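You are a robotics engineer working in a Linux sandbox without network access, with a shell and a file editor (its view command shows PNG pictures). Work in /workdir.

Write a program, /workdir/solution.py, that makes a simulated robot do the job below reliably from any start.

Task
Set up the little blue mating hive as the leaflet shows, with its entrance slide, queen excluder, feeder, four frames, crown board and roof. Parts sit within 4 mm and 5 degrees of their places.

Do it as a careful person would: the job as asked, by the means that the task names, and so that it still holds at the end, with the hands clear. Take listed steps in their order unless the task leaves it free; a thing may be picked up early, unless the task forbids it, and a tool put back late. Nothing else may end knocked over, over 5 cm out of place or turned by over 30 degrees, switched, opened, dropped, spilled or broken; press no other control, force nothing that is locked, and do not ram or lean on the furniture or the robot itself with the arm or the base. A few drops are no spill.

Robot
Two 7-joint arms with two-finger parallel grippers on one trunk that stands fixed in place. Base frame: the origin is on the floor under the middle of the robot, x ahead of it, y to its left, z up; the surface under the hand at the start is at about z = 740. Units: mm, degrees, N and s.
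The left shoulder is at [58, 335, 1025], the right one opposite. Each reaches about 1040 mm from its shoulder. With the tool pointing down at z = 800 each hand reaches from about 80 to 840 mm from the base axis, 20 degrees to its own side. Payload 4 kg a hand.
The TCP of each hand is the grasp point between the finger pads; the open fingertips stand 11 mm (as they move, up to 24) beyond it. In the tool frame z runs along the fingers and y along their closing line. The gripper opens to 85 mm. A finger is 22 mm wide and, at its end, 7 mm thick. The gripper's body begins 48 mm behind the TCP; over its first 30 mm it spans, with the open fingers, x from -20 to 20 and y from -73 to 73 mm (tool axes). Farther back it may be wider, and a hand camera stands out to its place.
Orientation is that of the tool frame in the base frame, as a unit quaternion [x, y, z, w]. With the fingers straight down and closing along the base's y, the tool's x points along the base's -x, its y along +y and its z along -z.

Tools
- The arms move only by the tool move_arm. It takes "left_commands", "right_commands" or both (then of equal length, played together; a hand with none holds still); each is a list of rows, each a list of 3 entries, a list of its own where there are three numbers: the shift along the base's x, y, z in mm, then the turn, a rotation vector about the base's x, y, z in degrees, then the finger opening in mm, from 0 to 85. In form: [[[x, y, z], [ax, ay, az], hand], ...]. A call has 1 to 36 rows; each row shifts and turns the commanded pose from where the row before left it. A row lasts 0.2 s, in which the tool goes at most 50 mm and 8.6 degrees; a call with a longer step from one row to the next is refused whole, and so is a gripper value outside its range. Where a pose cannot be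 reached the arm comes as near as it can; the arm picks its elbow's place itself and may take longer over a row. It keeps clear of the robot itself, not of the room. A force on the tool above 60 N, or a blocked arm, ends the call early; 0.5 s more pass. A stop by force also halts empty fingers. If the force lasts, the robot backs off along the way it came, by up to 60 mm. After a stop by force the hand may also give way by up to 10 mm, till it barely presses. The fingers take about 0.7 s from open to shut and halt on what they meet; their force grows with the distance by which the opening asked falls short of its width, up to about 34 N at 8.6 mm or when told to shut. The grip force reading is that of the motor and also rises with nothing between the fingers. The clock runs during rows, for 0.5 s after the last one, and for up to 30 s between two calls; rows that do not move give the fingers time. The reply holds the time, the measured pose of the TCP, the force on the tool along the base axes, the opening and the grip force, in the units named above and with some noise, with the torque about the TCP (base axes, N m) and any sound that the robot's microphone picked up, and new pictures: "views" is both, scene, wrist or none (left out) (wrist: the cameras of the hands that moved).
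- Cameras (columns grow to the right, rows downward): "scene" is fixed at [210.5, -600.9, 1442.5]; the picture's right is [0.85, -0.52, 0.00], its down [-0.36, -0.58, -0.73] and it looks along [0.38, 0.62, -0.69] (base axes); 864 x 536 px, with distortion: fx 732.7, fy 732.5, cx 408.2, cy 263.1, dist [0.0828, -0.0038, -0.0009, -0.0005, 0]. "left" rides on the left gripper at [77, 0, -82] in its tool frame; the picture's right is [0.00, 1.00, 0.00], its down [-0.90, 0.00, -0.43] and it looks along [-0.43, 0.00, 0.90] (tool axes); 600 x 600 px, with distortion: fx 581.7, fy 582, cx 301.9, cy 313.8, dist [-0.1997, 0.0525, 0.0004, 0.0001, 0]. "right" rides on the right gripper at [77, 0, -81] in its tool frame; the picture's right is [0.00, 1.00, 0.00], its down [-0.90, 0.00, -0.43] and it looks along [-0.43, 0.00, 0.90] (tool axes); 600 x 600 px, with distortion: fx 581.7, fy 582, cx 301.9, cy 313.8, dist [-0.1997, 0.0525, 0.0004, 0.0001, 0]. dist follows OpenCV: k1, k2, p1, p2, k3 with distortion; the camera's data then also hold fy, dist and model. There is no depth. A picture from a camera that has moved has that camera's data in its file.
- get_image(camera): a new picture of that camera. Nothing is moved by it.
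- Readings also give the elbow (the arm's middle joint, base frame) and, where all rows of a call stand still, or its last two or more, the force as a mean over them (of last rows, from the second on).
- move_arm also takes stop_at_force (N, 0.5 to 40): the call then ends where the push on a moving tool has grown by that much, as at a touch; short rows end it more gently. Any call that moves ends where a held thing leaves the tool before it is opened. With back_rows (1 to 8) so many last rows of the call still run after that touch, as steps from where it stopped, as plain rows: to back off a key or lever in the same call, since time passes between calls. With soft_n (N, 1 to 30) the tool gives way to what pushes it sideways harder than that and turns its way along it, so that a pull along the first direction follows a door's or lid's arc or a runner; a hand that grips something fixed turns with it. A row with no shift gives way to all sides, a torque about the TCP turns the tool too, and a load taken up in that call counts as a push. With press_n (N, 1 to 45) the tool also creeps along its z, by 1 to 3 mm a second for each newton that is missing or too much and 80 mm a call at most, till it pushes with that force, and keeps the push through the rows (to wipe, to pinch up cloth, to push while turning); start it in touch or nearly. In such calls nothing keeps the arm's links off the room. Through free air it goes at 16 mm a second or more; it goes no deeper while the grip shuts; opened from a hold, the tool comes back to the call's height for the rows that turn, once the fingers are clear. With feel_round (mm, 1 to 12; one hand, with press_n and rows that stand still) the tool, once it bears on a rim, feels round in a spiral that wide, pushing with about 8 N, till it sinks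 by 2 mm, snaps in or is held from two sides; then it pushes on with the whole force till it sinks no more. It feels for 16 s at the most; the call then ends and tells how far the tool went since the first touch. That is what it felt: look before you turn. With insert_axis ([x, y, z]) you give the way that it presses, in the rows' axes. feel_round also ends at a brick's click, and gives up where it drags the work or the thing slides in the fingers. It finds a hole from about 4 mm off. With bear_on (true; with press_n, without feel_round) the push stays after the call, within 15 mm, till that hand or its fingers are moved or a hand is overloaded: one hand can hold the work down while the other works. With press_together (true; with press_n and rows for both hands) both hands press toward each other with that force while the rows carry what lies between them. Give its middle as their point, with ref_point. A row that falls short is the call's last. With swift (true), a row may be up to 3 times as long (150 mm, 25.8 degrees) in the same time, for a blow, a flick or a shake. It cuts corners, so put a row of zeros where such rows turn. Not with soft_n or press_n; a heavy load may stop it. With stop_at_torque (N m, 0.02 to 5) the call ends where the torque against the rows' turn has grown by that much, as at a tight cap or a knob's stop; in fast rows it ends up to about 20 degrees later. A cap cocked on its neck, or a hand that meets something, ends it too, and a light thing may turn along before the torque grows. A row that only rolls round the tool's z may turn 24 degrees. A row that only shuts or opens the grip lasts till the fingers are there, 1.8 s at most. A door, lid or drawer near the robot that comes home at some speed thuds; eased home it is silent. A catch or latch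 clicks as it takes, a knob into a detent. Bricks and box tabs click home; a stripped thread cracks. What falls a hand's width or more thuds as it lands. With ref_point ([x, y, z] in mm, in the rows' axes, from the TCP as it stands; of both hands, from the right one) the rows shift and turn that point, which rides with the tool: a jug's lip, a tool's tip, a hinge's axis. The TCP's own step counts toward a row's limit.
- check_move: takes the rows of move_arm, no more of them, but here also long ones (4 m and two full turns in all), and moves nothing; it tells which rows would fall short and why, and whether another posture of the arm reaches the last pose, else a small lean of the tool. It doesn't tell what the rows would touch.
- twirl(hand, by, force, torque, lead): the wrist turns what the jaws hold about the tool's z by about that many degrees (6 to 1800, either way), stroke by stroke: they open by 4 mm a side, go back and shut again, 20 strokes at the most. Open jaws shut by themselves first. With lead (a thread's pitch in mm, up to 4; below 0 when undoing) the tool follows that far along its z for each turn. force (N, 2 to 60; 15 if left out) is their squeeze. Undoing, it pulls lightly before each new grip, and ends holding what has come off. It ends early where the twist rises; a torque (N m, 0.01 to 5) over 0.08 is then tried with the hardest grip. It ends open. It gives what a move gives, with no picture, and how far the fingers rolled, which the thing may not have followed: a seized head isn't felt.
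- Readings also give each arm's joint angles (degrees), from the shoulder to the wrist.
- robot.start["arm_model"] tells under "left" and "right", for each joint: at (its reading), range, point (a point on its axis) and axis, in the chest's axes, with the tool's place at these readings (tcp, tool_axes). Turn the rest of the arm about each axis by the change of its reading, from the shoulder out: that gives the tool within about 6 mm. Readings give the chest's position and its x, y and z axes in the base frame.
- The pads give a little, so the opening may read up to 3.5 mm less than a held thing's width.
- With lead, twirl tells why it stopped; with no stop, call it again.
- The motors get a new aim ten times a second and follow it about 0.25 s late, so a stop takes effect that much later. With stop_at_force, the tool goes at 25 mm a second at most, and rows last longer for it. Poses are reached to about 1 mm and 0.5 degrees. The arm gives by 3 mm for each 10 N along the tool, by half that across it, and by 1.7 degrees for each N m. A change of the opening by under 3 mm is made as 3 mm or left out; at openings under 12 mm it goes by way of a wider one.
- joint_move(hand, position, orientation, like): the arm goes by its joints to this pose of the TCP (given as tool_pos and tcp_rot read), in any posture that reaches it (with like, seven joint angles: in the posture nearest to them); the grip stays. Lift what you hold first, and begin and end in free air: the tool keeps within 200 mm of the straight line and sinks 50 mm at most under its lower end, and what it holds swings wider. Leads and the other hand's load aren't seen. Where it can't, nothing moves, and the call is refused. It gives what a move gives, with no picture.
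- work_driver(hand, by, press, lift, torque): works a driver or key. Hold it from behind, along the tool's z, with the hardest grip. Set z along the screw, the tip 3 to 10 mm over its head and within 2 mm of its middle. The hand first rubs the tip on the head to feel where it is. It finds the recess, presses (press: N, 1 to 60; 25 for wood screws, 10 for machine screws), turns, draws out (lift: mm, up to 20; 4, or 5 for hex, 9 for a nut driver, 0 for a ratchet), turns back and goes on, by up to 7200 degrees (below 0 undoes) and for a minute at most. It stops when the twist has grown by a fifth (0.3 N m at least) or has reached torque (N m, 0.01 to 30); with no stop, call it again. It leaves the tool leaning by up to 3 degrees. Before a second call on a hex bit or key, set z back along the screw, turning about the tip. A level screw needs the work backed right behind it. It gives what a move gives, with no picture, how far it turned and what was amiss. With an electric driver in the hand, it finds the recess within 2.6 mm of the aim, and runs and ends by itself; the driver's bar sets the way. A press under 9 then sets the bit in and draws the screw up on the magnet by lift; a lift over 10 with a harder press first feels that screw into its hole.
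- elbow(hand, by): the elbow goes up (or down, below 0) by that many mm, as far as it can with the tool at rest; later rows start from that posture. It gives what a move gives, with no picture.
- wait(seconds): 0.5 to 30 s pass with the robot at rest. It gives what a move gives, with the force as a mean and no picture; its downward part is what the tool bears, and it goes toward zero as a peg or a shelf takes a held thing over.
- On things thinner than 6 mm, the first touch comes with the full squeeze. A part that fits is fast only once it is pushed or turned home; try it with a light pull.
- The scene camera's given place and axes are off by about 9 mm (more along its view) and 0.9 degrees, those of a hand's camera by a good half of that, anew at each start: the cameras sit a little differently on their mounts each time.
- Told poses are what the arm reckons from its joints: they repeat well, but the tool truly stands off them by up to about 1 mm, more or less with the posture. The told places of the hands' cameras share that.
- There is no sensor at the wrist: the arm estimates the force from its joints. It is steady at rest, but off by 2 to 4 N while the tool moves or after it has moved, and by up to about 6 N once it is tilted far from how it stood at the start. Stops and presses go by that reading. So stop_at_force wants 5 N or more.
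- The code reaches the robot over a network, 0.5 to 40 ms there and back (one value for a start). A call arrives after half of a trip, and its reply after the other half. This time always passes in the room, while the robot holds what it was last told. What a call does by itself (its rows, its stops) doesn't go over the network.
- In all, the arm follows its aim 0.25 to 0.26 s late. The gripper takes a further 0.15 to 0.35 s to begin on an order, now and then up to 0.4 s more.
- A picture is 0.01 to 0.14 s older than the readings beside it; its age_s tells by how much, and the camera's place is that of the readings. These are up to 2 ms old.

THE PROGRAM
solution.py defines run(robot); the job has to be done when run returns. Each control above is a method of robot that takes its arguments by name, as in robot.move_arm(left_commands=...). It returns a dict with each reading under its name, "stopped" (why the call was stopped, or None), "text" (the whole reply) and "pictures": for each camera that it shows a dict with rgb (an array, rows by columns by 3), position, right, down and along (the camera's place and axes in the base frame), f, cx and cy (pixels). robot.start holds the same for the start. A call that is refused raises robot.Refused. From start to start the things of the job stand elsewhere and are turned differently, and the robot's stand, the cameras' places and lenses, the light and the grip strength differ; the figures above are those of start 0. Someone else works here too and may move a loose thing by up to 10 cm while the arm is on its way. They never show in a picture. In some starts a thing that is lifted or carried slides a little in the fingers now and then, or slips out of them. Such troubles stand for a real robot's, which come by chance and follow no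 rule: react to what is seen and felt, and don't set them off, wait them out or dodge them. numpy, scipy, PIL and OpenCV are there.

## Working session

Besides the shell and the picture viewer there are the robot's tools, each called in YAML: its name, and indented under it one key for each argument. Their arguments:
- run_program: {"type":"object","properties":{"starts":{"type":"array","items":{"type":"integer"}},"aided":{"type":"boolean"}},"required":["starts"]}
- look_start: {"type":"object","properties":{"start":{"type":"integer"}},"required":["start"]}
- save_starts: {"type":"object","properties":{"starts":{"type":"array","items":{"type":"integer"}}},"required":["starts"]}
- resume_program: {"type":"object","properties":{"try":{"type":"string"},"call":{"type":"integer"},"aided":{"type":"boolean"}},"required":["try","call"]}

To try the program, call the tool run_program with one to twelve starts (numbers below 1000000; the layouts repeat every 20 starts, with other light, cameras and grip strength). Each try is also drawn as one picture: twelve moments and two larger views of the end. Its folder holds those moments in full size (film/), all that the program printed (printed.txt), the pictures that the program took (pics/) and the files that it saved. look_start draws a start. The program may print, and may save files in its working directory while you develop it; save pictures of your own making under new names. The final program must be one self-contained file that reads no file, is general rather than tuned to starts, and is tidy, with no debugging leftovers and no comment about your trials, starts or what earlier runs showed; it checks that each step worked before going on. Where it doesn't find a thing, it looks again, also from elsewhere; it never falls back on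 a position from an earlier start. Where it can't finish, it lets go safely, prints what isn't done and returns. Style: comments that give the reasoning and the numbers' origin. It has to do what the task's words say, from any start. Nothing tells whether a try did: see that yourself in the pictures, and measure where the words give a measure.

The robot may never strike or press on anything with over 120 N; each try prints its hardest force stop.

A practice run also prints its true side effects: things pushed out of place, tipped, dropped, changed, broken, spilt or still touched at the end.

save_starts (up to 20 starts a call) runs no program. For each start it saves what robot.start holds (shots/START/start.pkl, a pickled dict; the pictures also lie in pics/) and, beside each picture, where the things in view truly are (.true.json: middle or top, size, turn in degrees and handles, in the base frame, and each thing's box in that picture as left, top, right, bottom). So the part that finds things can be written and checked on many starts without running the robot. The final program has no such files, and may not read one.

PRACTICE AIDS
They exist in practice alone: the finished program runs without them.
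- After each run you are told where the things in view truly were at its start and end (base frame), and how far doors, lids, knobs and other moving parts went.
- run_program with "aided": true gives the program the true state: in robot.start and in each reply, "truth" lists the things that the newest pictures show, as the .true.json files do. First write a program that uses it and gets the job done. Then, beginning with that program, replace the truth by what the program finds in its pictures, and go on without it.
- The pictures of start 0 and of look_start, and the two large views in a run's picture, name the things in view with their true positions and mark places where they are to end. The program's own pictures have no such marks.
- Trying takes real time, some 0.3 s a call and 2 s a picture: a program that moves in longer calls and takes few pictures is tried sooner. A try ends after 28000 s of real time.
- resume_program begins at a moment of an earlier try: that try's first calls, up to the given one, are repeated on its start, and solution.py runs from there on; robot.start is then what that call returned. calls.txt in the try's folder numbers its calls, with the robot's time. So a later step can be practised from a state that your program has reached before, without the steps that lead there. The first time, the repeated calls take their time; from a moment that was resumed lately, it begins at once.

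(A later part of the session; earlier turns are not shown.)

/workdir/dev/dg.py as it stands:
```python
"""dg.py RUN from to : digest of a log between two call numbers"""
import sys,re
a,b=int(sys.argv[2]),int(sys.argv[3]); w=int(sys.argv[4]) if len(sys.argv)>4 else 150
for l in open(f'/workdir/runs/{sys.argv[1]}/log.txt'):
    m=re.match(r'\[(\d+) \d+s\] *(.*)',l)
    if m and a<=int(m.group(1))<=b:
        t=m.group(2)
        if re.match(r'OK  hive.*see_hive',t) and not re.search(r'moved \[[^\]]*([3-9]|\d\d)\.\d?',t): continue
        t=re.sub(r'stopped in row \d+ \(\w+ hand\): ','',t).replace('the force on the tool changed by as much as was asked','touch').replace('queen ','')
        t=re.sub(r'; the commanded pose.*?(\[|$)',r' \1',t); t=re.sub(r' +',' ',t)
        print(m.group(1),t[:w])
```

run_program:
  starts: [0,2,3,6,7,8,10,14,15,16,17,18]
  aided: true

```text
start 0: the program ran to its end; ended at 1923 s after 830 calls; force stops 0; side effects: none; picture: runs/032_start0/film.png
truly, at the start (base frame, mm): mating hive middle [614.0, 82.0, 801.0], turned 98.0 degrees; entrance slide middle [524.0, -292.0, 752.0], turned -16.0 degrees; queen excluder middle [625.0, -321.0, 796.0], turned -88.0 degrees; fondant feeder middle [468.0, -94.0, 796.0], turned -174.0 degrees; foundation frame middle [616.0, -110.0, 792.0], turned -88.0 degrees; foundation frame middle [618.0, -160.0, 792.0], turned -88.0 degrees; foundation frame middle [620.0, -209.0, 792.0], turned -88.0 degrees; foundation frame middle [622.0, -259.0, 792.0], turned -88.0 degrees; crown board middle [449.0, 395.0, 759.0], turned -93.0 degrees; hive roof middle [606.0, 386.0, 781.0], turned -93.0 degrees; mating hive parts board middle [534.0, 390.0, 744.0], turned -93.0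 degrees; mating hive fittings board middle [556.0, -217.0, 758.0], turned -88.0 degrees
truly, at the end (base frame, mm): mating hive middle [576.0, 87.0, 801.0], turned -91.0 degrees; entrance slide middle [497.0, -207.0, 759.0], turned 101.0 degrees; fondant feeder middle [468.0, -94.0, 796.0], turned -174.0 degrees; foundation frame middle [616.0, -110.0, 792.0], turned -88.0 degrees; foundation frame middle [618.0, -160.0, 792.0], turned -88.0 degrees; foundation frame middle [620.0, -210.0, 792.0], turned -88.0 degrees; crown board middle [449.0, 395.0, 759.0], turned -93.0 degrees; hive roof middle [606.0, 386.0, 781.0], turned -93.0 degrees; mating hive parts board middle [534.0, 390.0, 744.0], turned -93.0 degrees; mating hive fittings board middle [556.0, -217.0, 758.0], turned -88.0 degrees
Trying again: the hive is not where it was
Trying again: the left arm was stopped: the held thing left the tool (forced)
Stopped: the entrance slide could not be put in its place. Not in place: entrance slide, queen excluder, feeder, frame, frame, frame, frame, crown board, roof

start 2: the program ran to its end; ended at 656 s after 220 calls; force stops 0; side effects: none; picture: runs/032_start2/film.png
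truly, at the start (base frame, mm): mating hive middle [596.0, -29.0, 801.0], turned -95.0 degrees; entrance slide middle [402.0, -334.0, 761.0], turned -56.0 degrees; queen excluder middle [551.0, -422.0, 796.0], turned -91.0 degrees; fondant feeder middle [418.0, -254.0, 796.0], turned -91.0 degrees; foundation frame middle [554.0, -211.0, 792.0], turned -91.0 degrees; foundation frame middle [553.0, -261.0, 792.0], turned -91.0 degrees; foundation frame middle [553.0, -311.0, 792.0], turned -91.0 degrees; foundation frame middle [552.0, -361.0, 792.0], turned -91.0 degrees; crown board middle [396.0, 243.0, 759.0], turned -88.0 degrees; hive roof middle [553.0, 247.0, 781.0], turned -88.0 degrees; mating hive parts board middle [481.0, 245.0, 744.0], turned -88.0 degrees; mating hive fittings board middle [488.0, -315.0, 758.0], turned -91.0 degrees
truly, at the end (base frame, mm): mating hive middle [517.0, -24.0, 801.0], turned -90.0 degrees; entrance slide middle [488.0, -294.0, 759.0], turned -71.0 degrees; queen excluder middle [551.0, -422.0, 796.0], turned -91.0 degrees; fondant feeder middle [408.0, -224.0, 796.0], turned -61.0 degrees; foundation frame middle [554.0, -211.0, 792.0], turned -91.0 degrees; foundation frame middle [548.0, -504.0, 784.0], turned -91.0 degrees; foundation frame middle [499.0, -308.0, 769.0], turned -168.0 degrees; foundation frame middle [552.0, -361.0, 792.0], turned -89.0 degrees; crown board middle [396.0, 243.0, 759.0], turned -88.0 degrees; hive roof middle [553.0, 247.0, 781.0], turned -88.0 degrees; mating hive parts board middle [481.0, 245.0, 744.0], turned -88.0 degrees; mating hive fittings board middle [488.0, -315.0, 758.0], turned -91.0 degrees
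Trying again: the right arm was stopped: the held thing left the tool (forced)
Trying again: the right arm was stopped: the held thing left the tool (forced)
DEV dev stop in find

start 3: the program ran to its end; ended at 1153 s after 418 calls; force stops 0; side effects: none; picture: runs/032_start3/film.png
truly, at the start (base frame, mm): mating hive middle [526.0, 26.0, 801.0], turned 162.0 degrees; entrance slide middle [446.0, -264.0, 752.0], turned 32.0 degrees; queen excluder middle [546.0, -380.0, 796.0], turned -94.0 degrees; fondant feeder middle [396.0, -172.0, 796.0], turned 73.0 degrees; foundation frame middle [561.0, -169.0, 792.0], turned -94.0 degrees; foundation frame middle [557.0, -219.0, 792.0], turned -94.0 degrees; foundation frame middle [554.0, -269.0, 792.0], turned -94.0 degrees; foundation frame middle [551.0, -319.0, 792.0], turned -94.0 degrees; crown board middle [412.0, 330.0, 759.0], turned -83.0 degrees; hive roof middle [568.0, 348.0, 781.0], turned -83.0 degrees; mating hive parts board middle [496.0, 340.0, 744.0], turned -83.0 degrees; mating hive fittings board middle [489.0, -269.0, 758.0], turned -94.0 degrees; mating hive leaflet middle [835.0, -33.0, 873.0], turned -81.0 degrees
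truly, at the end (base frame, mm): mating hive middle [516.0, 17.0, 801.0], turned -90.0 degrees; entrance slide middle [459.0, 62.0, 787.0], turned -90.0 degrees; queen excluder middle [527.0, -24.0, 800.0], turned -90.0 degrees; fondant feeder middle [528.0, -55.0, 800.0], turned 89.0 degrees; foundation frame middle [527.0, 54.0, 774.0], turned 0.0 degrees; foundation frame middle [557.0, -219.0, 792.0], turned -94.0 degrees; foundation frame middle [554.0, -269.0, 792.0], turned -94.0 degrees; foundation frame middle [551.0, -319.0, 792.0], turned -94.0 degrees; crown board middle [412.0, 330.0, 759.0], turned -83.0 degrees; hive roof middle [568.0, 348.0, 781.0], turned -83.0 degrees; mating hive fittings board middle [489.0, -269.0, 758.0], turned -94.0 degrees; mating hive leaflet middle [835.0, -33.0, 873.0], turned -81.0 degrees; mating hive parts board middle [496.0, 340.0, 744.0], turned -83.0 degrees
Trying again: the hive is not where it was
Trying again: lifting the entrance slide failed: the held thing left the tool (forced)
Trying again: the right arm was stopped: the held thing left the tool (forced)
Trying again: no grip was found for the frame
Trying again: no grip was found for the frame
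Trying again: no grip was found for the frame
Trying again: no grip was found for the frame
Trying again: no grip was found for the frame
Trying again: no grip was found for the frame
Trying again: no grip was found for the frame
Trying again: no grip was found for the frame
Trying again: no grip was found for the frame
Trying again: no grip was found for the frame
DEV dev stop

start 6: the program ran to its end; ended at 1478 s after 685 calls; force stops 0; side effects: none; picture: runs/032_start6/film.png
truly, at the start (base frame, mm): mating hive middle [567.0, -38.0, 801.0], turned -90.0 degrees; entrance slide middle [467.0, -341.0, 752.0], turned -70.0 degrees; queen excluder middle [560.0, -421.0, 796.0], turned -90.0 degrees; fondant feeder middle [454.0, -209.0, 796.0], turned -90.0 degrees; foundation frame middle [560.0, -210.0, 792.0], turned -90.0 degrees; foundation frame middle [560.0, -260.0, 792.0], turned -90.0 degrees; foundation frame middle [560.0, -310.0, 792.0], turned -90.0 degrees; foundation frame middle [560.0, -360.0, 792.0], turned -90.0 degrees; crown board middle [398.0, 254.0, 759.0], turned -84.0 degrees; hive roof middle [555.0, 269.0, 781.0], turned -84.0 degrees; mating hive leaflet middle [808.0, -8.0, 873.0], turned -76.0 degrees; mating hive fittings board middle [495.0, -315.0, 758.0], turned -90.0 degrees; mating hive parts board middle [483.0, 262.0, 744.0], turned -84.0 degrees
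truly, at the end (base frame, mm): mating hive middle [508.0, -38.0, 801.0], turned -91.0 degrees; entrance slide middle [451.0, 9.0, 787.0], turned -91.0 degrees; hive roof middle [519.0, -40.0, 871.0], turned -91.0 degrees; mating hive fittings board middle [495.0, -316.0, 758.0], turned -90.0 degrees; mating hive parts board middle [483.0, 262.0, 744.0], turned -84.0 degrees
Trying again: the right arm was stopped: the held thing left the tool (forced)
Trying again: the right arm was stopped: the held thing left the tool (forced)
Trying again: the frame has slipped out
The hive is set up.

start 7: the program ran to its end; ended at 770 s after 430 calls; force stops 0; side effects: none; picture: runs/032_start7/film.png
truly, at the start (base frame, mm): mating hive middle [513.0, 28.0, 801.0], turned -133.0 degrees; entrance slide middle [441.0, -312.0, 761.0], turned -26.0 degrees; queen excluder middle [609.0, -364.0, 796.0], turned -86.0 degrees; fondant feeder middle [497.0, -219.0, 796.0], turned 13.0 degrees; foundation frame middle [597.0, -155.0, 792.0], turned -86.0 degrees; foundation frame middle [600.0, -205.0, 792.0], turned -86.0 degrees; foundation frame middle [603.0, -255.0, 792.0], turned -86.0 degrees; foundation frame middle [606.0, -305.0, 792.0], turned -86.0 degrees; crown board middle [465.0, 346.0, 759.0], turned -100.0 degrees; hive roof middle [619.0, 319.0, 781.0], turned -100.0 degrees; mating hive fittings board middle [538.0, -264.0, 758.0], turned -86.0 degrees; mating hive parts board middle [548.0, 331.0, 744.0], turned -100.0 degrees
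truly, at the end (base frame, mm): mating hive middle [567.0, 16.0, 801.0], turned -90.0 degrees; hive roof middle [579.0, 15.0, 871.0], turned -90.0 degrees; mating hive parts board middle [548.0, 331.0, 744.0], turned -100.0 degrees; mating hive fittings board middle [538.0, -264.0, 758.0], turned -87.0 degrees
Trying again: the left arm was stopped: the held thing left the tool (forced)
Trying again: the left arm was stopped: the held thing left the tool (forced)
The hive is set up.

start 8: the program ran to its end; ended at 920 s after 468 calls; force stops 0; side effects: none; picture: runs/032_start8/film.png
truly, at the start (base frame, mm): mating hive middle [666.0, 86.0, 801.0], turned -17.0 degrees; entrance slide middle [487.0, -305.0, 752.0], turned 94.0 degrees; queen excluder middle [637.0, -303.0, 796.0], turned -95.0 degrees; fondant feeder middle [537.0, -133.0, 796.0], turned 53.0 degrees; foundation frame middle [654.0, -93.0, 792.0], turned -95.0 degrees; foundation frame middle [650.0, -142.0, 792.0], turned -95.0 degrees; foundation frame middle [646.0, -192.0, 792.0], turned -95.0 degrees; foundation frame middle [642.0, -242.0, 792.0], turned -95.0 degrees; crown board middle [498.0, 373.0, 759.0], turned -87.0 degrees; hive roof middle [655.0, 381.0, 781.0], turned -87.0 degrees; mating hive fittings board middle [581.0, -192.0, 758.0], turned -95.0 degrees; mating hive parts board middle [583.0, 377.0, 744.0], turned -87.0 degrees
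truly, at the end (base frame, mm): mating hive middle [570.0, 83.0, 801.0], turned -91.0 degrees; hive roof middle [581.0, 82.0, 871.0], turned -91.0 degrees; mating hive parts board middle [583.0, 377.0, 744.0], turned -87.0 degrees
Trying again: the left arm was stopped: the held thing left the tool (forced)
Trying again: the right arm was stopped: the held thing left the tool (forced)
Trying again: the feeder has slipped out
The hive is set up.

start 10: the program ran to its end; ended at 883 s after 469 calls; force stops 0; side effects: none; picture: runs/032_start10/film.png
truly, at the start (base frame, mm): mating hive middle [592.0, -39.0, 801.0], turned -96.0 degrees; entrance slide middle [624.0, -463.0, 749.0], turned -166.0 degrees; queen excluder middle [723.0, -421.0, 796.0], turned -88.0 degrees; fondant feeder middle [565.0, -256.0, 796.0], turned -51.0 degrees; foundation frame middle [715.0, -210.0, 792.0], turned -88.0 degrees; foundation frame middle [717.0, -260.0, 792.0], turned -88.0 degrees; foundation frame middle [719.0, -310.0, 792.0], turned -88.0 degrees; foundation frame middle [721.0, -360.0, 792.0], turned -88.0 degrees; crown board middle [562.0, 248.0, 759.0], turned -84.0 degrees; hive roof middle [718.0, 264.0, 781.0], turned -84.0 degrees; mating hive fittings board middle [654.0, -318.0, 758.0], turned -88.0 degrees; mating hive parts board middle [647.0, 257.0, 744.0], turned -84.0 degrees
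truly, at the end (base frame, mm): mating hive middle [664.0, -8.0, 801.0], turned -90.0 degrees; entrance slide middle [606.0, 38.0, 787.0], turned -90.0 degrees; hive roof middle [675.0, -9.0, 871.0], turned -90.0 degrees; mating hive fittings board middle [654.0, -319.0, 758.0], turned -88.0 degrees; mating hive parts board middle [647.0, 257.0, 744.0], turned -84.0 degrees
Trying again: the right arm was stopped: the held thing left the tool (forced)
Trying again: the right arm was stopped: the held thing left the tool (forced)
The hive is set up.

start 14: the program ran to its end; ended at 1216 s after 559 calls; force stops 0; side effects: none; picture: runs/032_start14/film.png
truly, at the start (base frame, mm): mating hive middle [659.0, 20.0, 801.0], turned -3.0 degrees; entrance slide middle [547.0, -323.0, 752.0], turned 49.0 degrees; queen excluder middle [648.0, -420.0, 796.0], turned -92.0 degrees; fondant feeder middle [512.0, -198.0, 796.0], turned 24.0 degrees; foundation frame middle [655.0, -209.0, 792.0], turned -92.0 degrees; foundation frame middle [653.0, -259.0, 792.0], turned -92.0 degrees; foundation frame middle [652.0, -309.0, 792.0], turned -92.0 degrees; foundation frame middle [650.0, -359.0, 792.0], turned -92.0 degrees; crown board middle [511.0, 299.0, 759.0], turned -97.0 degrees; hive roof middle [667.0, 278.0, 781.0], turned -97.0 degrees; mating hive fittings board middle [587.0, -312.0, 758.0], turned -92.0 degrees; mating hive parts board middle [595.0, 288.0, 744.0], turned -97.0 degrees
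truly, at the end (base frame, mm): mating hive middle [611.0, -4.0, 801.0], turned -90.0 degrees; entrance slide middle [554.0, 41.0, 787.0], turned -90.0 degrees; queen excluder middle [623.0, -44.0, 800.0], turned -90.0 degrees; fondant feeder middle [623.0, -75.0, 800.0], turned 90.0 degrees; foundation frame middle [620.0, 77.0, 817.0], turned -89.0 degrees; foundation frame middle [653.0, -259.0, 792.0], turned -92.0 degrees; foundation frame middle [652.0, -309.0, 792.0], turned -92.0 degrees; foundation frame middle [650.0, -359.0, 792.0], turned -92.0 degrees; crown board middle [511.0, 299.0, 759.0], turned -97.0 degrees; hive roof middle [667.0, 278.0, 781.0], turned -97.0 degrees; mating hive fittings board middle [587.0, -312.0, 758.0], turned -92.0 degrees; mating hive parts board middle [595.0, 288.0, 744.0], turned -97.0 degrees
Trying again: the right arm was stopped: the held thing left the tool (forced)
Trying again: the grip on the frame failed: it fell short
Trying again: the grip on the frame failed: stopped in row 4 (left hand): the force on the tool changed by as 
Trying again: the grip on the frame failed: it fell short
Trying again: the grip on the frame failed: it fell short
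Trying again: the grip on the frame failed: it fell short
Trying again: the grip on the frame failed: stopped in row 4 (left hand): the force on the tool changed by as 
Trying again: the grip on the frame failed: stopped in row 4 (left hand): the force on the tool changed by as 
Trying again: the grip on the frame failed: stopped in row 4 (left hand): the force on the tool changed by as 
Trying again: the grip on the frame failed: stopped in row 4 (left hand): the force on the tool changed by as 
Trying again: the grip on the frame failed: stopped in row 4 (left hand): the force on the tool changed by as 
Trying again: the grip on the frame failed: it fell short
Stopped: the frame could not be put in its place. Not in place: frame, frame, frame, frame, crown board, roof

start 15: the program ran to its end; ended at 1149 s after 465 calls; force stops 0; side effects: none; picture: runs/032_start15/film.png
truly, at the start (base frame, mm): mating hive middle [531.0, 90.0, 801.0], turned -103.0 degrees; entrance slide middle [354.0, -214.0, 752.0], turned -123.0 degrees; queen excluder middle [515.0, -328.0, 796.0], turned -89.0 degrees; fondant feeder middle [349.0, -109.0, 796.0], turned -157.0 degrees; foundation frame middle [511.0, -117.0, 792.0], turned -89.0 degrees; foundation frame middle [512.0, -167.0, 792.0], turned -89.0 degrees; foundation frame middle [513.0, -217.0, 792.0], turned -89.0 degrees; foundation frame middle [514.0, -267.0, 792.0], turned -89.0 degrees; crown board middle [367.0, 392.0, 759.0], turned -90.0 degrees; hive roof middle [524.0, 391.0, 781.0], turned -90.0 degrees; mating hive fittings board middle [448.0, -223.0, 758.0], turned -89.0 degrees
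truly, at the end (base frame, mm): mating hive middle [480.0, 43.0, 801.0], turned -90.0 degrees; entrance slide middle [422.0, 88.0, 787.0], turned -90.0 degrees; queen excluder middle [447.0, -69.0, 788.0], turned -98.0 degrees; fondant feeder middle [349.0, -108.0, 796.0], turned -156.0 degrees; foundation frame middle [466.0, -145.0, 792.0], turned -77.0 degrees; foundation frame middle [512.0, -167.0, 792.0], turned -89.0 degrees; foundation frame middle [513.0, -217.0, 792.0], turned -89.0 degrees; foundation frame middle [514.0, -267.0, 792.0], turned -89.0 degrees; crown board middle [367.0, 392.0, 759.0], turned -90.0 degrees; hive roof middle [524.0, 391.0, 781.0], turned -90.0 degrees; mating hive fittings board middle [448.0, -223.0, 758.0], turned -89.0 degrees; mating hive parts board middle [452.0, 391.0, 744.0], turned -90.0 degrees; mating hive leaflet middle [781.0, -27.0, 873.0], turned -102.0 degrees
Trying again: the left arm was stopped: the held thing left the tool (forced)
Trying again: the right arm was stopped: the held thing left the tool (forced)
Trying again: the right arm was stopped: the held thing left the tool (forced)
Trying again: no grip was found for the queen excluder
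Trying again: no grip was found for the queen excluder
Trying again: no grip was found for the queen excluder
Trying again: no grip was found for the queen excluder
Trying again: no grip was found for the queen excluder
Trying again: no grip was found for the queen excluder
Trying again: no grip was found for the queen excluder
Trying again: no grip was found for the queen excluder
Trying again: no grip was found for the queen excluder
Trying again: no grip was found for the queen excluder
DEV dev stop

start 16: the program ran to its end; ended at 996 s after 477 calls; force stops 0; side effects: none; picture: runs/032_start16/film.png
truly, at the start (base frame, mm): mating hive middle [424.0, 38.0, 801.0], turned 53.0 degrees; entrance slide middle [415.0, -384.0, 750.0], turned 169.0 degrees; queen excluder middle [510.0, -371.0, 796.0], turned -90.0 degrees; fondant feeder middle [386.0, -211.0, 796.0], turned -19.0 degrees; foundation frame middle [510.0, -160.0, 792.0], turned -90.0 degrees; foundation frame middle [510.0, -210.0, 792.0], turned -90.0 degrees; foundation frame middle [510.0, -260.0, 792.0], turned -90.0 degrees; foundation frame middle [510.0, -310.0, 792.0], turned -90.0 degrees; crown board middle [346.0, 311.0, 759.0], turned 73.0 degrees; hive roof middle [517.0, 325.0, 781.0], turned -90.0 degrees; mating hive fittings board middle [445.0, -265.0, 758.0], turned -90.0 degrees; mating hive parts board middle [445.0, 325.0, 744.0], turned -90.0 degrees; mating hive leaflet middle [761.0, 83.0, 873.0], turned -91.0 degrees
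truly, at the end (base frame, mm): mating hive middle [473.0, 18.0, 801.0], turned -90.0 degrees; entrance slide middle [415.0, 62.0, 787.0], turned -90.0 degrees; hive roof middle [484.0, 16.0, 871.0], turned -90.0 degrees; mating hive parts board middle [445.0, 325.0, 744.0], turned -90.0 degrees; mating hive fittings board middle [445.0, -265.0, 758.0], turned -90.0 degrees
Trying again: the right arm was stopped: the held thing left the tool (forced)
The frame did not go home: None
Trying again: the frame has slipped out
Trying again: the right arm was stopped: the held thing left the tool (forced)
The hive is set up.

start 17: the program ran to its end; ended at 924 s after 473 calls; force stops 0; side effects: none; picture: runs/032_start17/film.png
truly, at the start (base frame, mm): mating hive middle [439.0, 86.0, 801.0], turned -95.0 degrees; entrance slide middle [350.0, -275.0, 769.0], turned -45.0 degrees; queen excluder middle [480.0, -324.0, 796.0], turned -89.0 degrees; fondant feeder middle [352.0, -101.0, 796.0], turned -63.0 degrees; foundation frame middle [477.0, -113.0, 792.0], turned -89.0 degrees; foundation frame middle [478.0, -163.0, 792.0], turned -89.0 degrees; foundation frame middle [478.0, -213.0, 792.0], turned -89.0 degrees; foundation frame middle [479.0, -263.0, 792.0], turned -89.0 degrees; crown board middle [364.0, 387.0, 759.0], turned -89.0 degrees; hive roof middle [521.0, 391.0, 781.0], turned -89.0 degrees; mating hive fittings board middle [413.0, -219.0, 758.0], turned -89.0 degrees; mating hive parts board middle [449.0, 389.0, 744.0], turned -89.0 degrees
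truly, at the end (base frame, mm): mating hive middle [439.0, 89.0, 801.0], turned -95.0 degrees; entrance slide middle [386.0, 139.0, 787.0], turned -95.0 degrees; hive roof middle [450.0, 88.0, 871.0], turned -96.0 degrees; mating hive parts board middle [449.0, 389.0, 744.0], turned -89.0 degrees; mating hive fittings board middle [413.0, -219.0, 758.0], turned -89.0 degrees
Trying again: the feeder has slipped out
Trying again: the right arm was stopped: the held thing left the tool (forced)
Trying again: the right arm was stopped: the held thing left the tool (forced)
The hive is set up.

start 18: the program ran to its end; ended at 527 s after 143 calls; force stops 0; side effects: hive slide on the floor; picture: runs/032_start18/film.png
truly, at the start (base frame, mm): mating hive middle [461.0, -39.0, 801.0], turned -15.0 degrees; entrance slide middle [451.0, -443.0, 749.0], turned 149.0 degrees; queen excluder middle [551.0, -413.0, 796.0], turned -95.0 degrees; fondant feeder middle [473.0, -208.0, 796.0], turned 170.0 degrees; foundation frame middle [569.0, -203.0, 792.0], turned -95.0 degrees; foundation frame middle [564.0, -252.0, 792.0], turned -95.0 degrees; foundation frame middle [560.0, -302.0, 792.0], turned -95.0 degrees; foundation frame middle [556.0, -352.0, 792.0], turned -95.0 degrees; crown board middle [418.0, 281.0, 759.0], turned -95.0 degrees; hive roof middle [575.0, 268.0, 781.0], turned -95.0 degrees; mating hive fittings board middle [495.0, -302.0, 758.0], turned -95.0 degrees; mating hive leaflet middle [820.0, 76.0, 873.0], turned -98.0 degrees; mating hive parts board middle [503.0, 274.0, 744.0], turned -95.0 degrees
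truly, at the end (base frame, mm): mating hive middle [525.0, -5.0, 801.0], turned -90.0 degrees; entrance slide middle [466.0, -316.0, 11.0], turned -15.0 degrees; queen excluder middle [551.0, -413.0, 796.0], turned -95.0 degrees; fondant feeder middle [473.0, -208.0, 796.0], turned 170.0 degrees; foundation frame middle [569.0, -203.0, 792.0], turned -95.0 degrees; foundation frame middle [564.0, -252.0, 792.0], turned -95.0 degrees; foundation frame middle [560.0, -302.0, 792.0], turned -95.0 degrees; foundation frame middle [556.0, -352.0, 792.0], turned -95.0 degrees; crown board middle [418.0, 281.0, 759.0], turned -95.0 degrees; hive roof middle [575.0, 268.0, 781.0], turned -95.0 degrees; mating hive parts board middle [503.0, 274.0, 744.0], turned -95.0 degrees; mating hive fittings board middle [495.0, -302.0, 758.0], turned -95.0 degrees
Trying again: the left arm was stopped: the held thing left the tool (forced)
DEV dev stop in find
```

```bash
cd /workdir/dev; python3 ev.py 032 | cut -c1-170 | grep -v "no grip\|grip on the frame" ; python3 dg.py 032_start0 90 330 190 | head -90
```

```text
== 032_start0
   [39 138s] PRINT Trying again: the hive is not where it was
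   [829 1916s] PRINT Stopped: the entrance slide could not be put in its place. Not in place: entrance slide, que
== 032_start2
   [220 656s] PRINT DEV dev stop in find
== 032_start3
   [41 125s] PRINT Trying again: the hive is not where it was
   [418 1153s] PRINT DEV dev stop
== 032_start6
  SLIP [504 1188s]  frame dt 38 moved [ 25. 383.  48.] 0 ['fit', 'set_in', 'feel_to']
   [683 1463s] PRINT The hive is set up.
== 032_start7
   [428 756s] PRINT The hive is set up.
== 032_start8
  SLIP [263 577s] P feeder dt 17 moved [ 44. 145.  75.] 0 ['fit', 'set_in', 'feel_to']
   [466 907s] PRINT The hive is set up.
== 032_start10
  slid [418 815s]     crown board  [ 2.  -3.3  1.9] [ 1.5 -0.5 -0.5]
  slid [423 820s]     crown board  [-2.9  2.5 -3.3] [-0.5  0.6  0.4]
   [467 870s] PRINT The hive is set up.
== 032_start14
  slid [98 246s]      entrance slide  [ 1.5 -4.7 -0.4] [-0.5 -2.3 -0.3]
   [558 1210s] PRINT Stopped: the frame could not be put in its place. Not in place: frame, frame, frame, frame, 
== 032_start15
   [465 1149s] PRINT DEV dev stop
== 032_start16
   [243 543s] PRINT The frame did not go home: None
  SLIP [285 598s] P frame dt 19 moved [-26. 274.  71.] 0 ['fit', 'set_in', 'feel_to']
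   [475 983s] PRINT The hive is set up.
== 032_start17
  slid [91 216s]      entrance slide  [-0.1 -1.1 -0.1] [-1.   0.2 -2.9]
  SLIP [163 303s] P feeder dt 14 moved [ 92. 115. 101.] 0 ['fit', 'set_in', 'feel_to']
   [471 910s] PRINT The hive is set up.
== 032_start18
   [143 527s] PRINT DEV dev stop in find
92 OK entrance slide (529.6 -249.1 747.7 y-13.4 l69.6) 0.94/0.71 moved [ 1.3 -3.2 3.7] [-0.6 2.7 2.2] v30 find
98 swing_to right True 0.0cpu
100 OK entrance slide (529.7 -249.1 748.4 y-13.6 l70.1) 0.92/0.90 moved [0.1 0.7 0.2] [ 0.5 0.2 -0.7] v33 confirm
100 choose_grip None 7.3cpu
100 choose_push right [ 520.6 -336.8 781.8] -> [ 520.6 -262.8 781.8] 2.3cpu
104 OK entrance slide (529.6 -249.4 749.9 y-13.9 l70.3) 0.90/0.94 moved [0. 1.3 0.8] [ 0.2 -0.3 -0.2] v34 last_look
111 find entrance slide
117 OK entrance slide (516.6 -181.8 747.9 y-0.4 l70.3) 0.95/0.74 moved [-11.1 -5.1 8.1] [ 0.1 12.2 5.9] v37 find
123 swing_to right True 0.0cpu
125 OK entrance slide (516.7 -182.4 748.5 y-0.8 l69.9) 0.93/0.84 moved [0.2 0.4 0.8] [-0.4 0.1 -1.4] v40 confirm
125 choose_grip None 8.8cpu
125 choose_push left [ 551. -230.4 784.2] -> [ 518.1 -221.6 784.2] 0.8cpu
131 OK entrance slide (516.6 -181.0 749.4 y-1.1 l70.2) 0.93/0.50 moved [-0.2 1.4 -1.1] [ 0.3 -0.3 -0.1] v41 last_look
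138 find entrance slide
146 OK entrance slide (496.7 -181.3 747.8 y-4.6 l70.3) 0.95/0.78 moved [13.1 -4.5 7.9] [ 0.1 -3.6 -0.2] v44 find
152 swing_to right True 0.0cpu
154 OK entrance slide (496.5 -181.4 748.4 y-5.1 l70.2) 0.91/0.77 moved [-0.1 0.5 0.3] [-0.1 -0.2 -0.9] v47 confirm
154 meeting None 0.0cpu
154 meeting None 0.0cpu
154 meeting None 0.0cpu
154 meeting None 0.0cpu
154 meeting None 0.0cpu
154 meeting (490.6 -259.1 822.7 y-174.0 l27.5) grip[0] w16 at [ 0. -20.3 76.2] z[0.0, 0.26, -0.97] 0.4cpu
154 choose_grip entrance slide right grip[520] w40 at [ 0. 12.3 36.5] z[0.0, -0.94, -0.34] lean 0 2.8cpu
157 OK entrance slide (496.5 -181.3 749.4 y-4.9 l70.0) 0.95/0.93 moved [-0.1 1. 0.2] [-0.2 0.2 0. ] v48 last_look
165 shut_on entrance slide opening 40.0 F[ 0. -0.5 2.2] 0.0cpu
166 meeting (490.6 -259.1 822.7 y-174.0 l27.5) grip[0] w16 at [ 0. -20.3 76.2] z[0.0, 0.26, -0.97] 0.4cpu
171 OK entrance slide (491.0 -257.0 822.5 y-173.0 l27.8) 0.96/0.97 moved [-0.1 -1.1 -0.4] [ 0.1 -0. 0.8] v50 inhand
178 shut_on entrance slide opening 16.1 F[1.1 0.2 3.4] 0.0cpu
178 let_go entrance slide over seat 70.5 F [-0.9 3.7 -0.1]
184 swing_to right True 0.0cpu
187 FORCED DROP entrance slide (499.0 91.5 856.9 y-59.2 l11.5) hive (586.3 87.4 740.0 y-90.9 l0.0)
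188 TEXT heard: thud
188 PRINT Trying again: the left arm was stopped: the held thing left the tool (forced)
189 find entrance slide
191 swing_to left True 0.0cpu
197 no entrance slide (510.6 93.7 832.3 y-55.9 l24.6) 0.34/0.05 moved [ 5.7 10.8 -4.8] [ -4.2 -12.5 1.4] v53 find
197 OK entrance slide (471.3 76.9 741.9 y165.1 l90.5) 0.95/0.71 moved [-15.7 -22.7 -96.5] [-50.2 112.2 -94.1] v53 find
203 OK entrance slide (471.8 76.4 740.5 y165.0 l89.4) 0.93/0.86 moved [-0.6 1.3 0.3] [ 1.1 0.1 -0.5] v56 confirm
203 check_seat entrance slide SEATED=False [] 11.7cpu
203 meeting None 0.0cpu
203 meeting None 0.0cpu
203 meeting None 0.0cpu
203 meeting None 0.0cpu
203 meeting None 0.0cpu
203 meeting None 0.0cpu
203 meeting None 0.0cpu
203 meeting None 0.0cpu
203 meeting None 0.0cpu
203 meeting None 0.0cpu
203 meeting None 0.0cpu
203 meeting None 0.0cpu
203 meeting None 0.0cpu
203 meeting None 0.0cpu
203 meeting None 0.0cpu
203 meeting None 0.0cpu
203 meeting None 0.0cpu
203 meeting None 0.0cpu
203 meeting None 0.0cpu
203 meeting None 0.0cpu
203 meeting None 0.0cpu
203 meeting None 0.0cpu
203 meeting None 0.0cpu
203 meeting None 0.0cpu
203 meeting None 0.0cpu
203 meeting None 0.0cpu
203 meeting None 0.0cpu
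203 meeting None 0.0cpu
203 meeting None 0.0cpu
203 meeting None 0.0cpu
203 meeting None 0.0cpu
203 meeting None 0.0cpu
203 meeting None 0.0cpu
203 meeting None 0.0cpu
203 meeting None 0.0cpu
203 meeting None 0.0cpu
203 meeting None 0.0cpu
203 meeting None 0.0cpu
203 meeting None 0.0cpu
203 meeting None 0.0cpu
203 meeting None 0.0cpu
203 meeting None 0.0cpu
203 meeting None 0.0cpu
203 meeting None 0.0cpu
203 meeting None 0.0cpu
203 meeting None 0.0cpu
203 meeting None 0.0cpu
203 meeting None 0.0cpu
203 meeting None 0.0cpu
203 meeting None 0.0cpu
```

View /workdir/runs/032_start0/film.png

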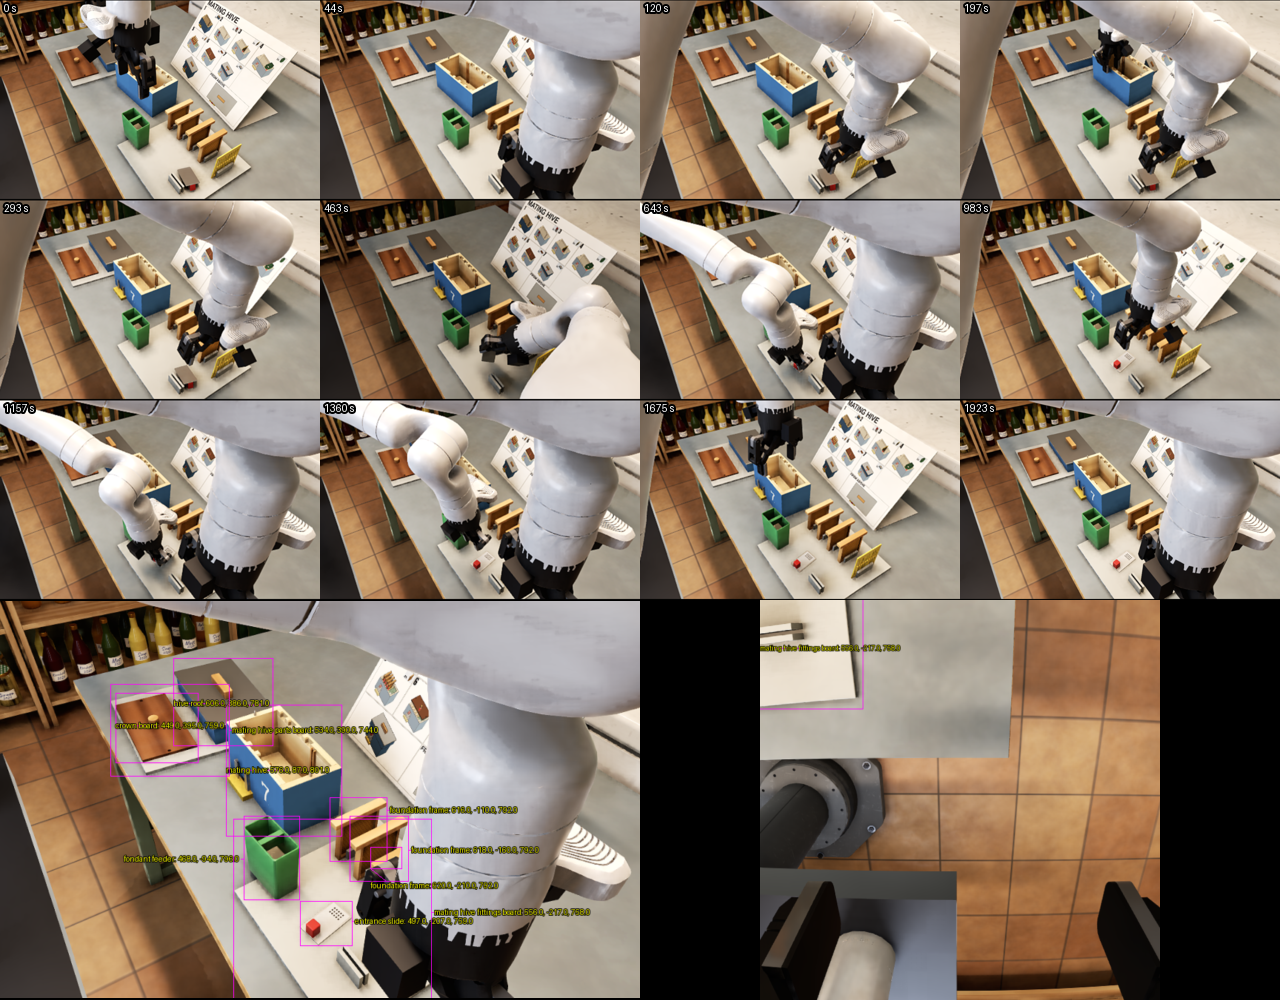

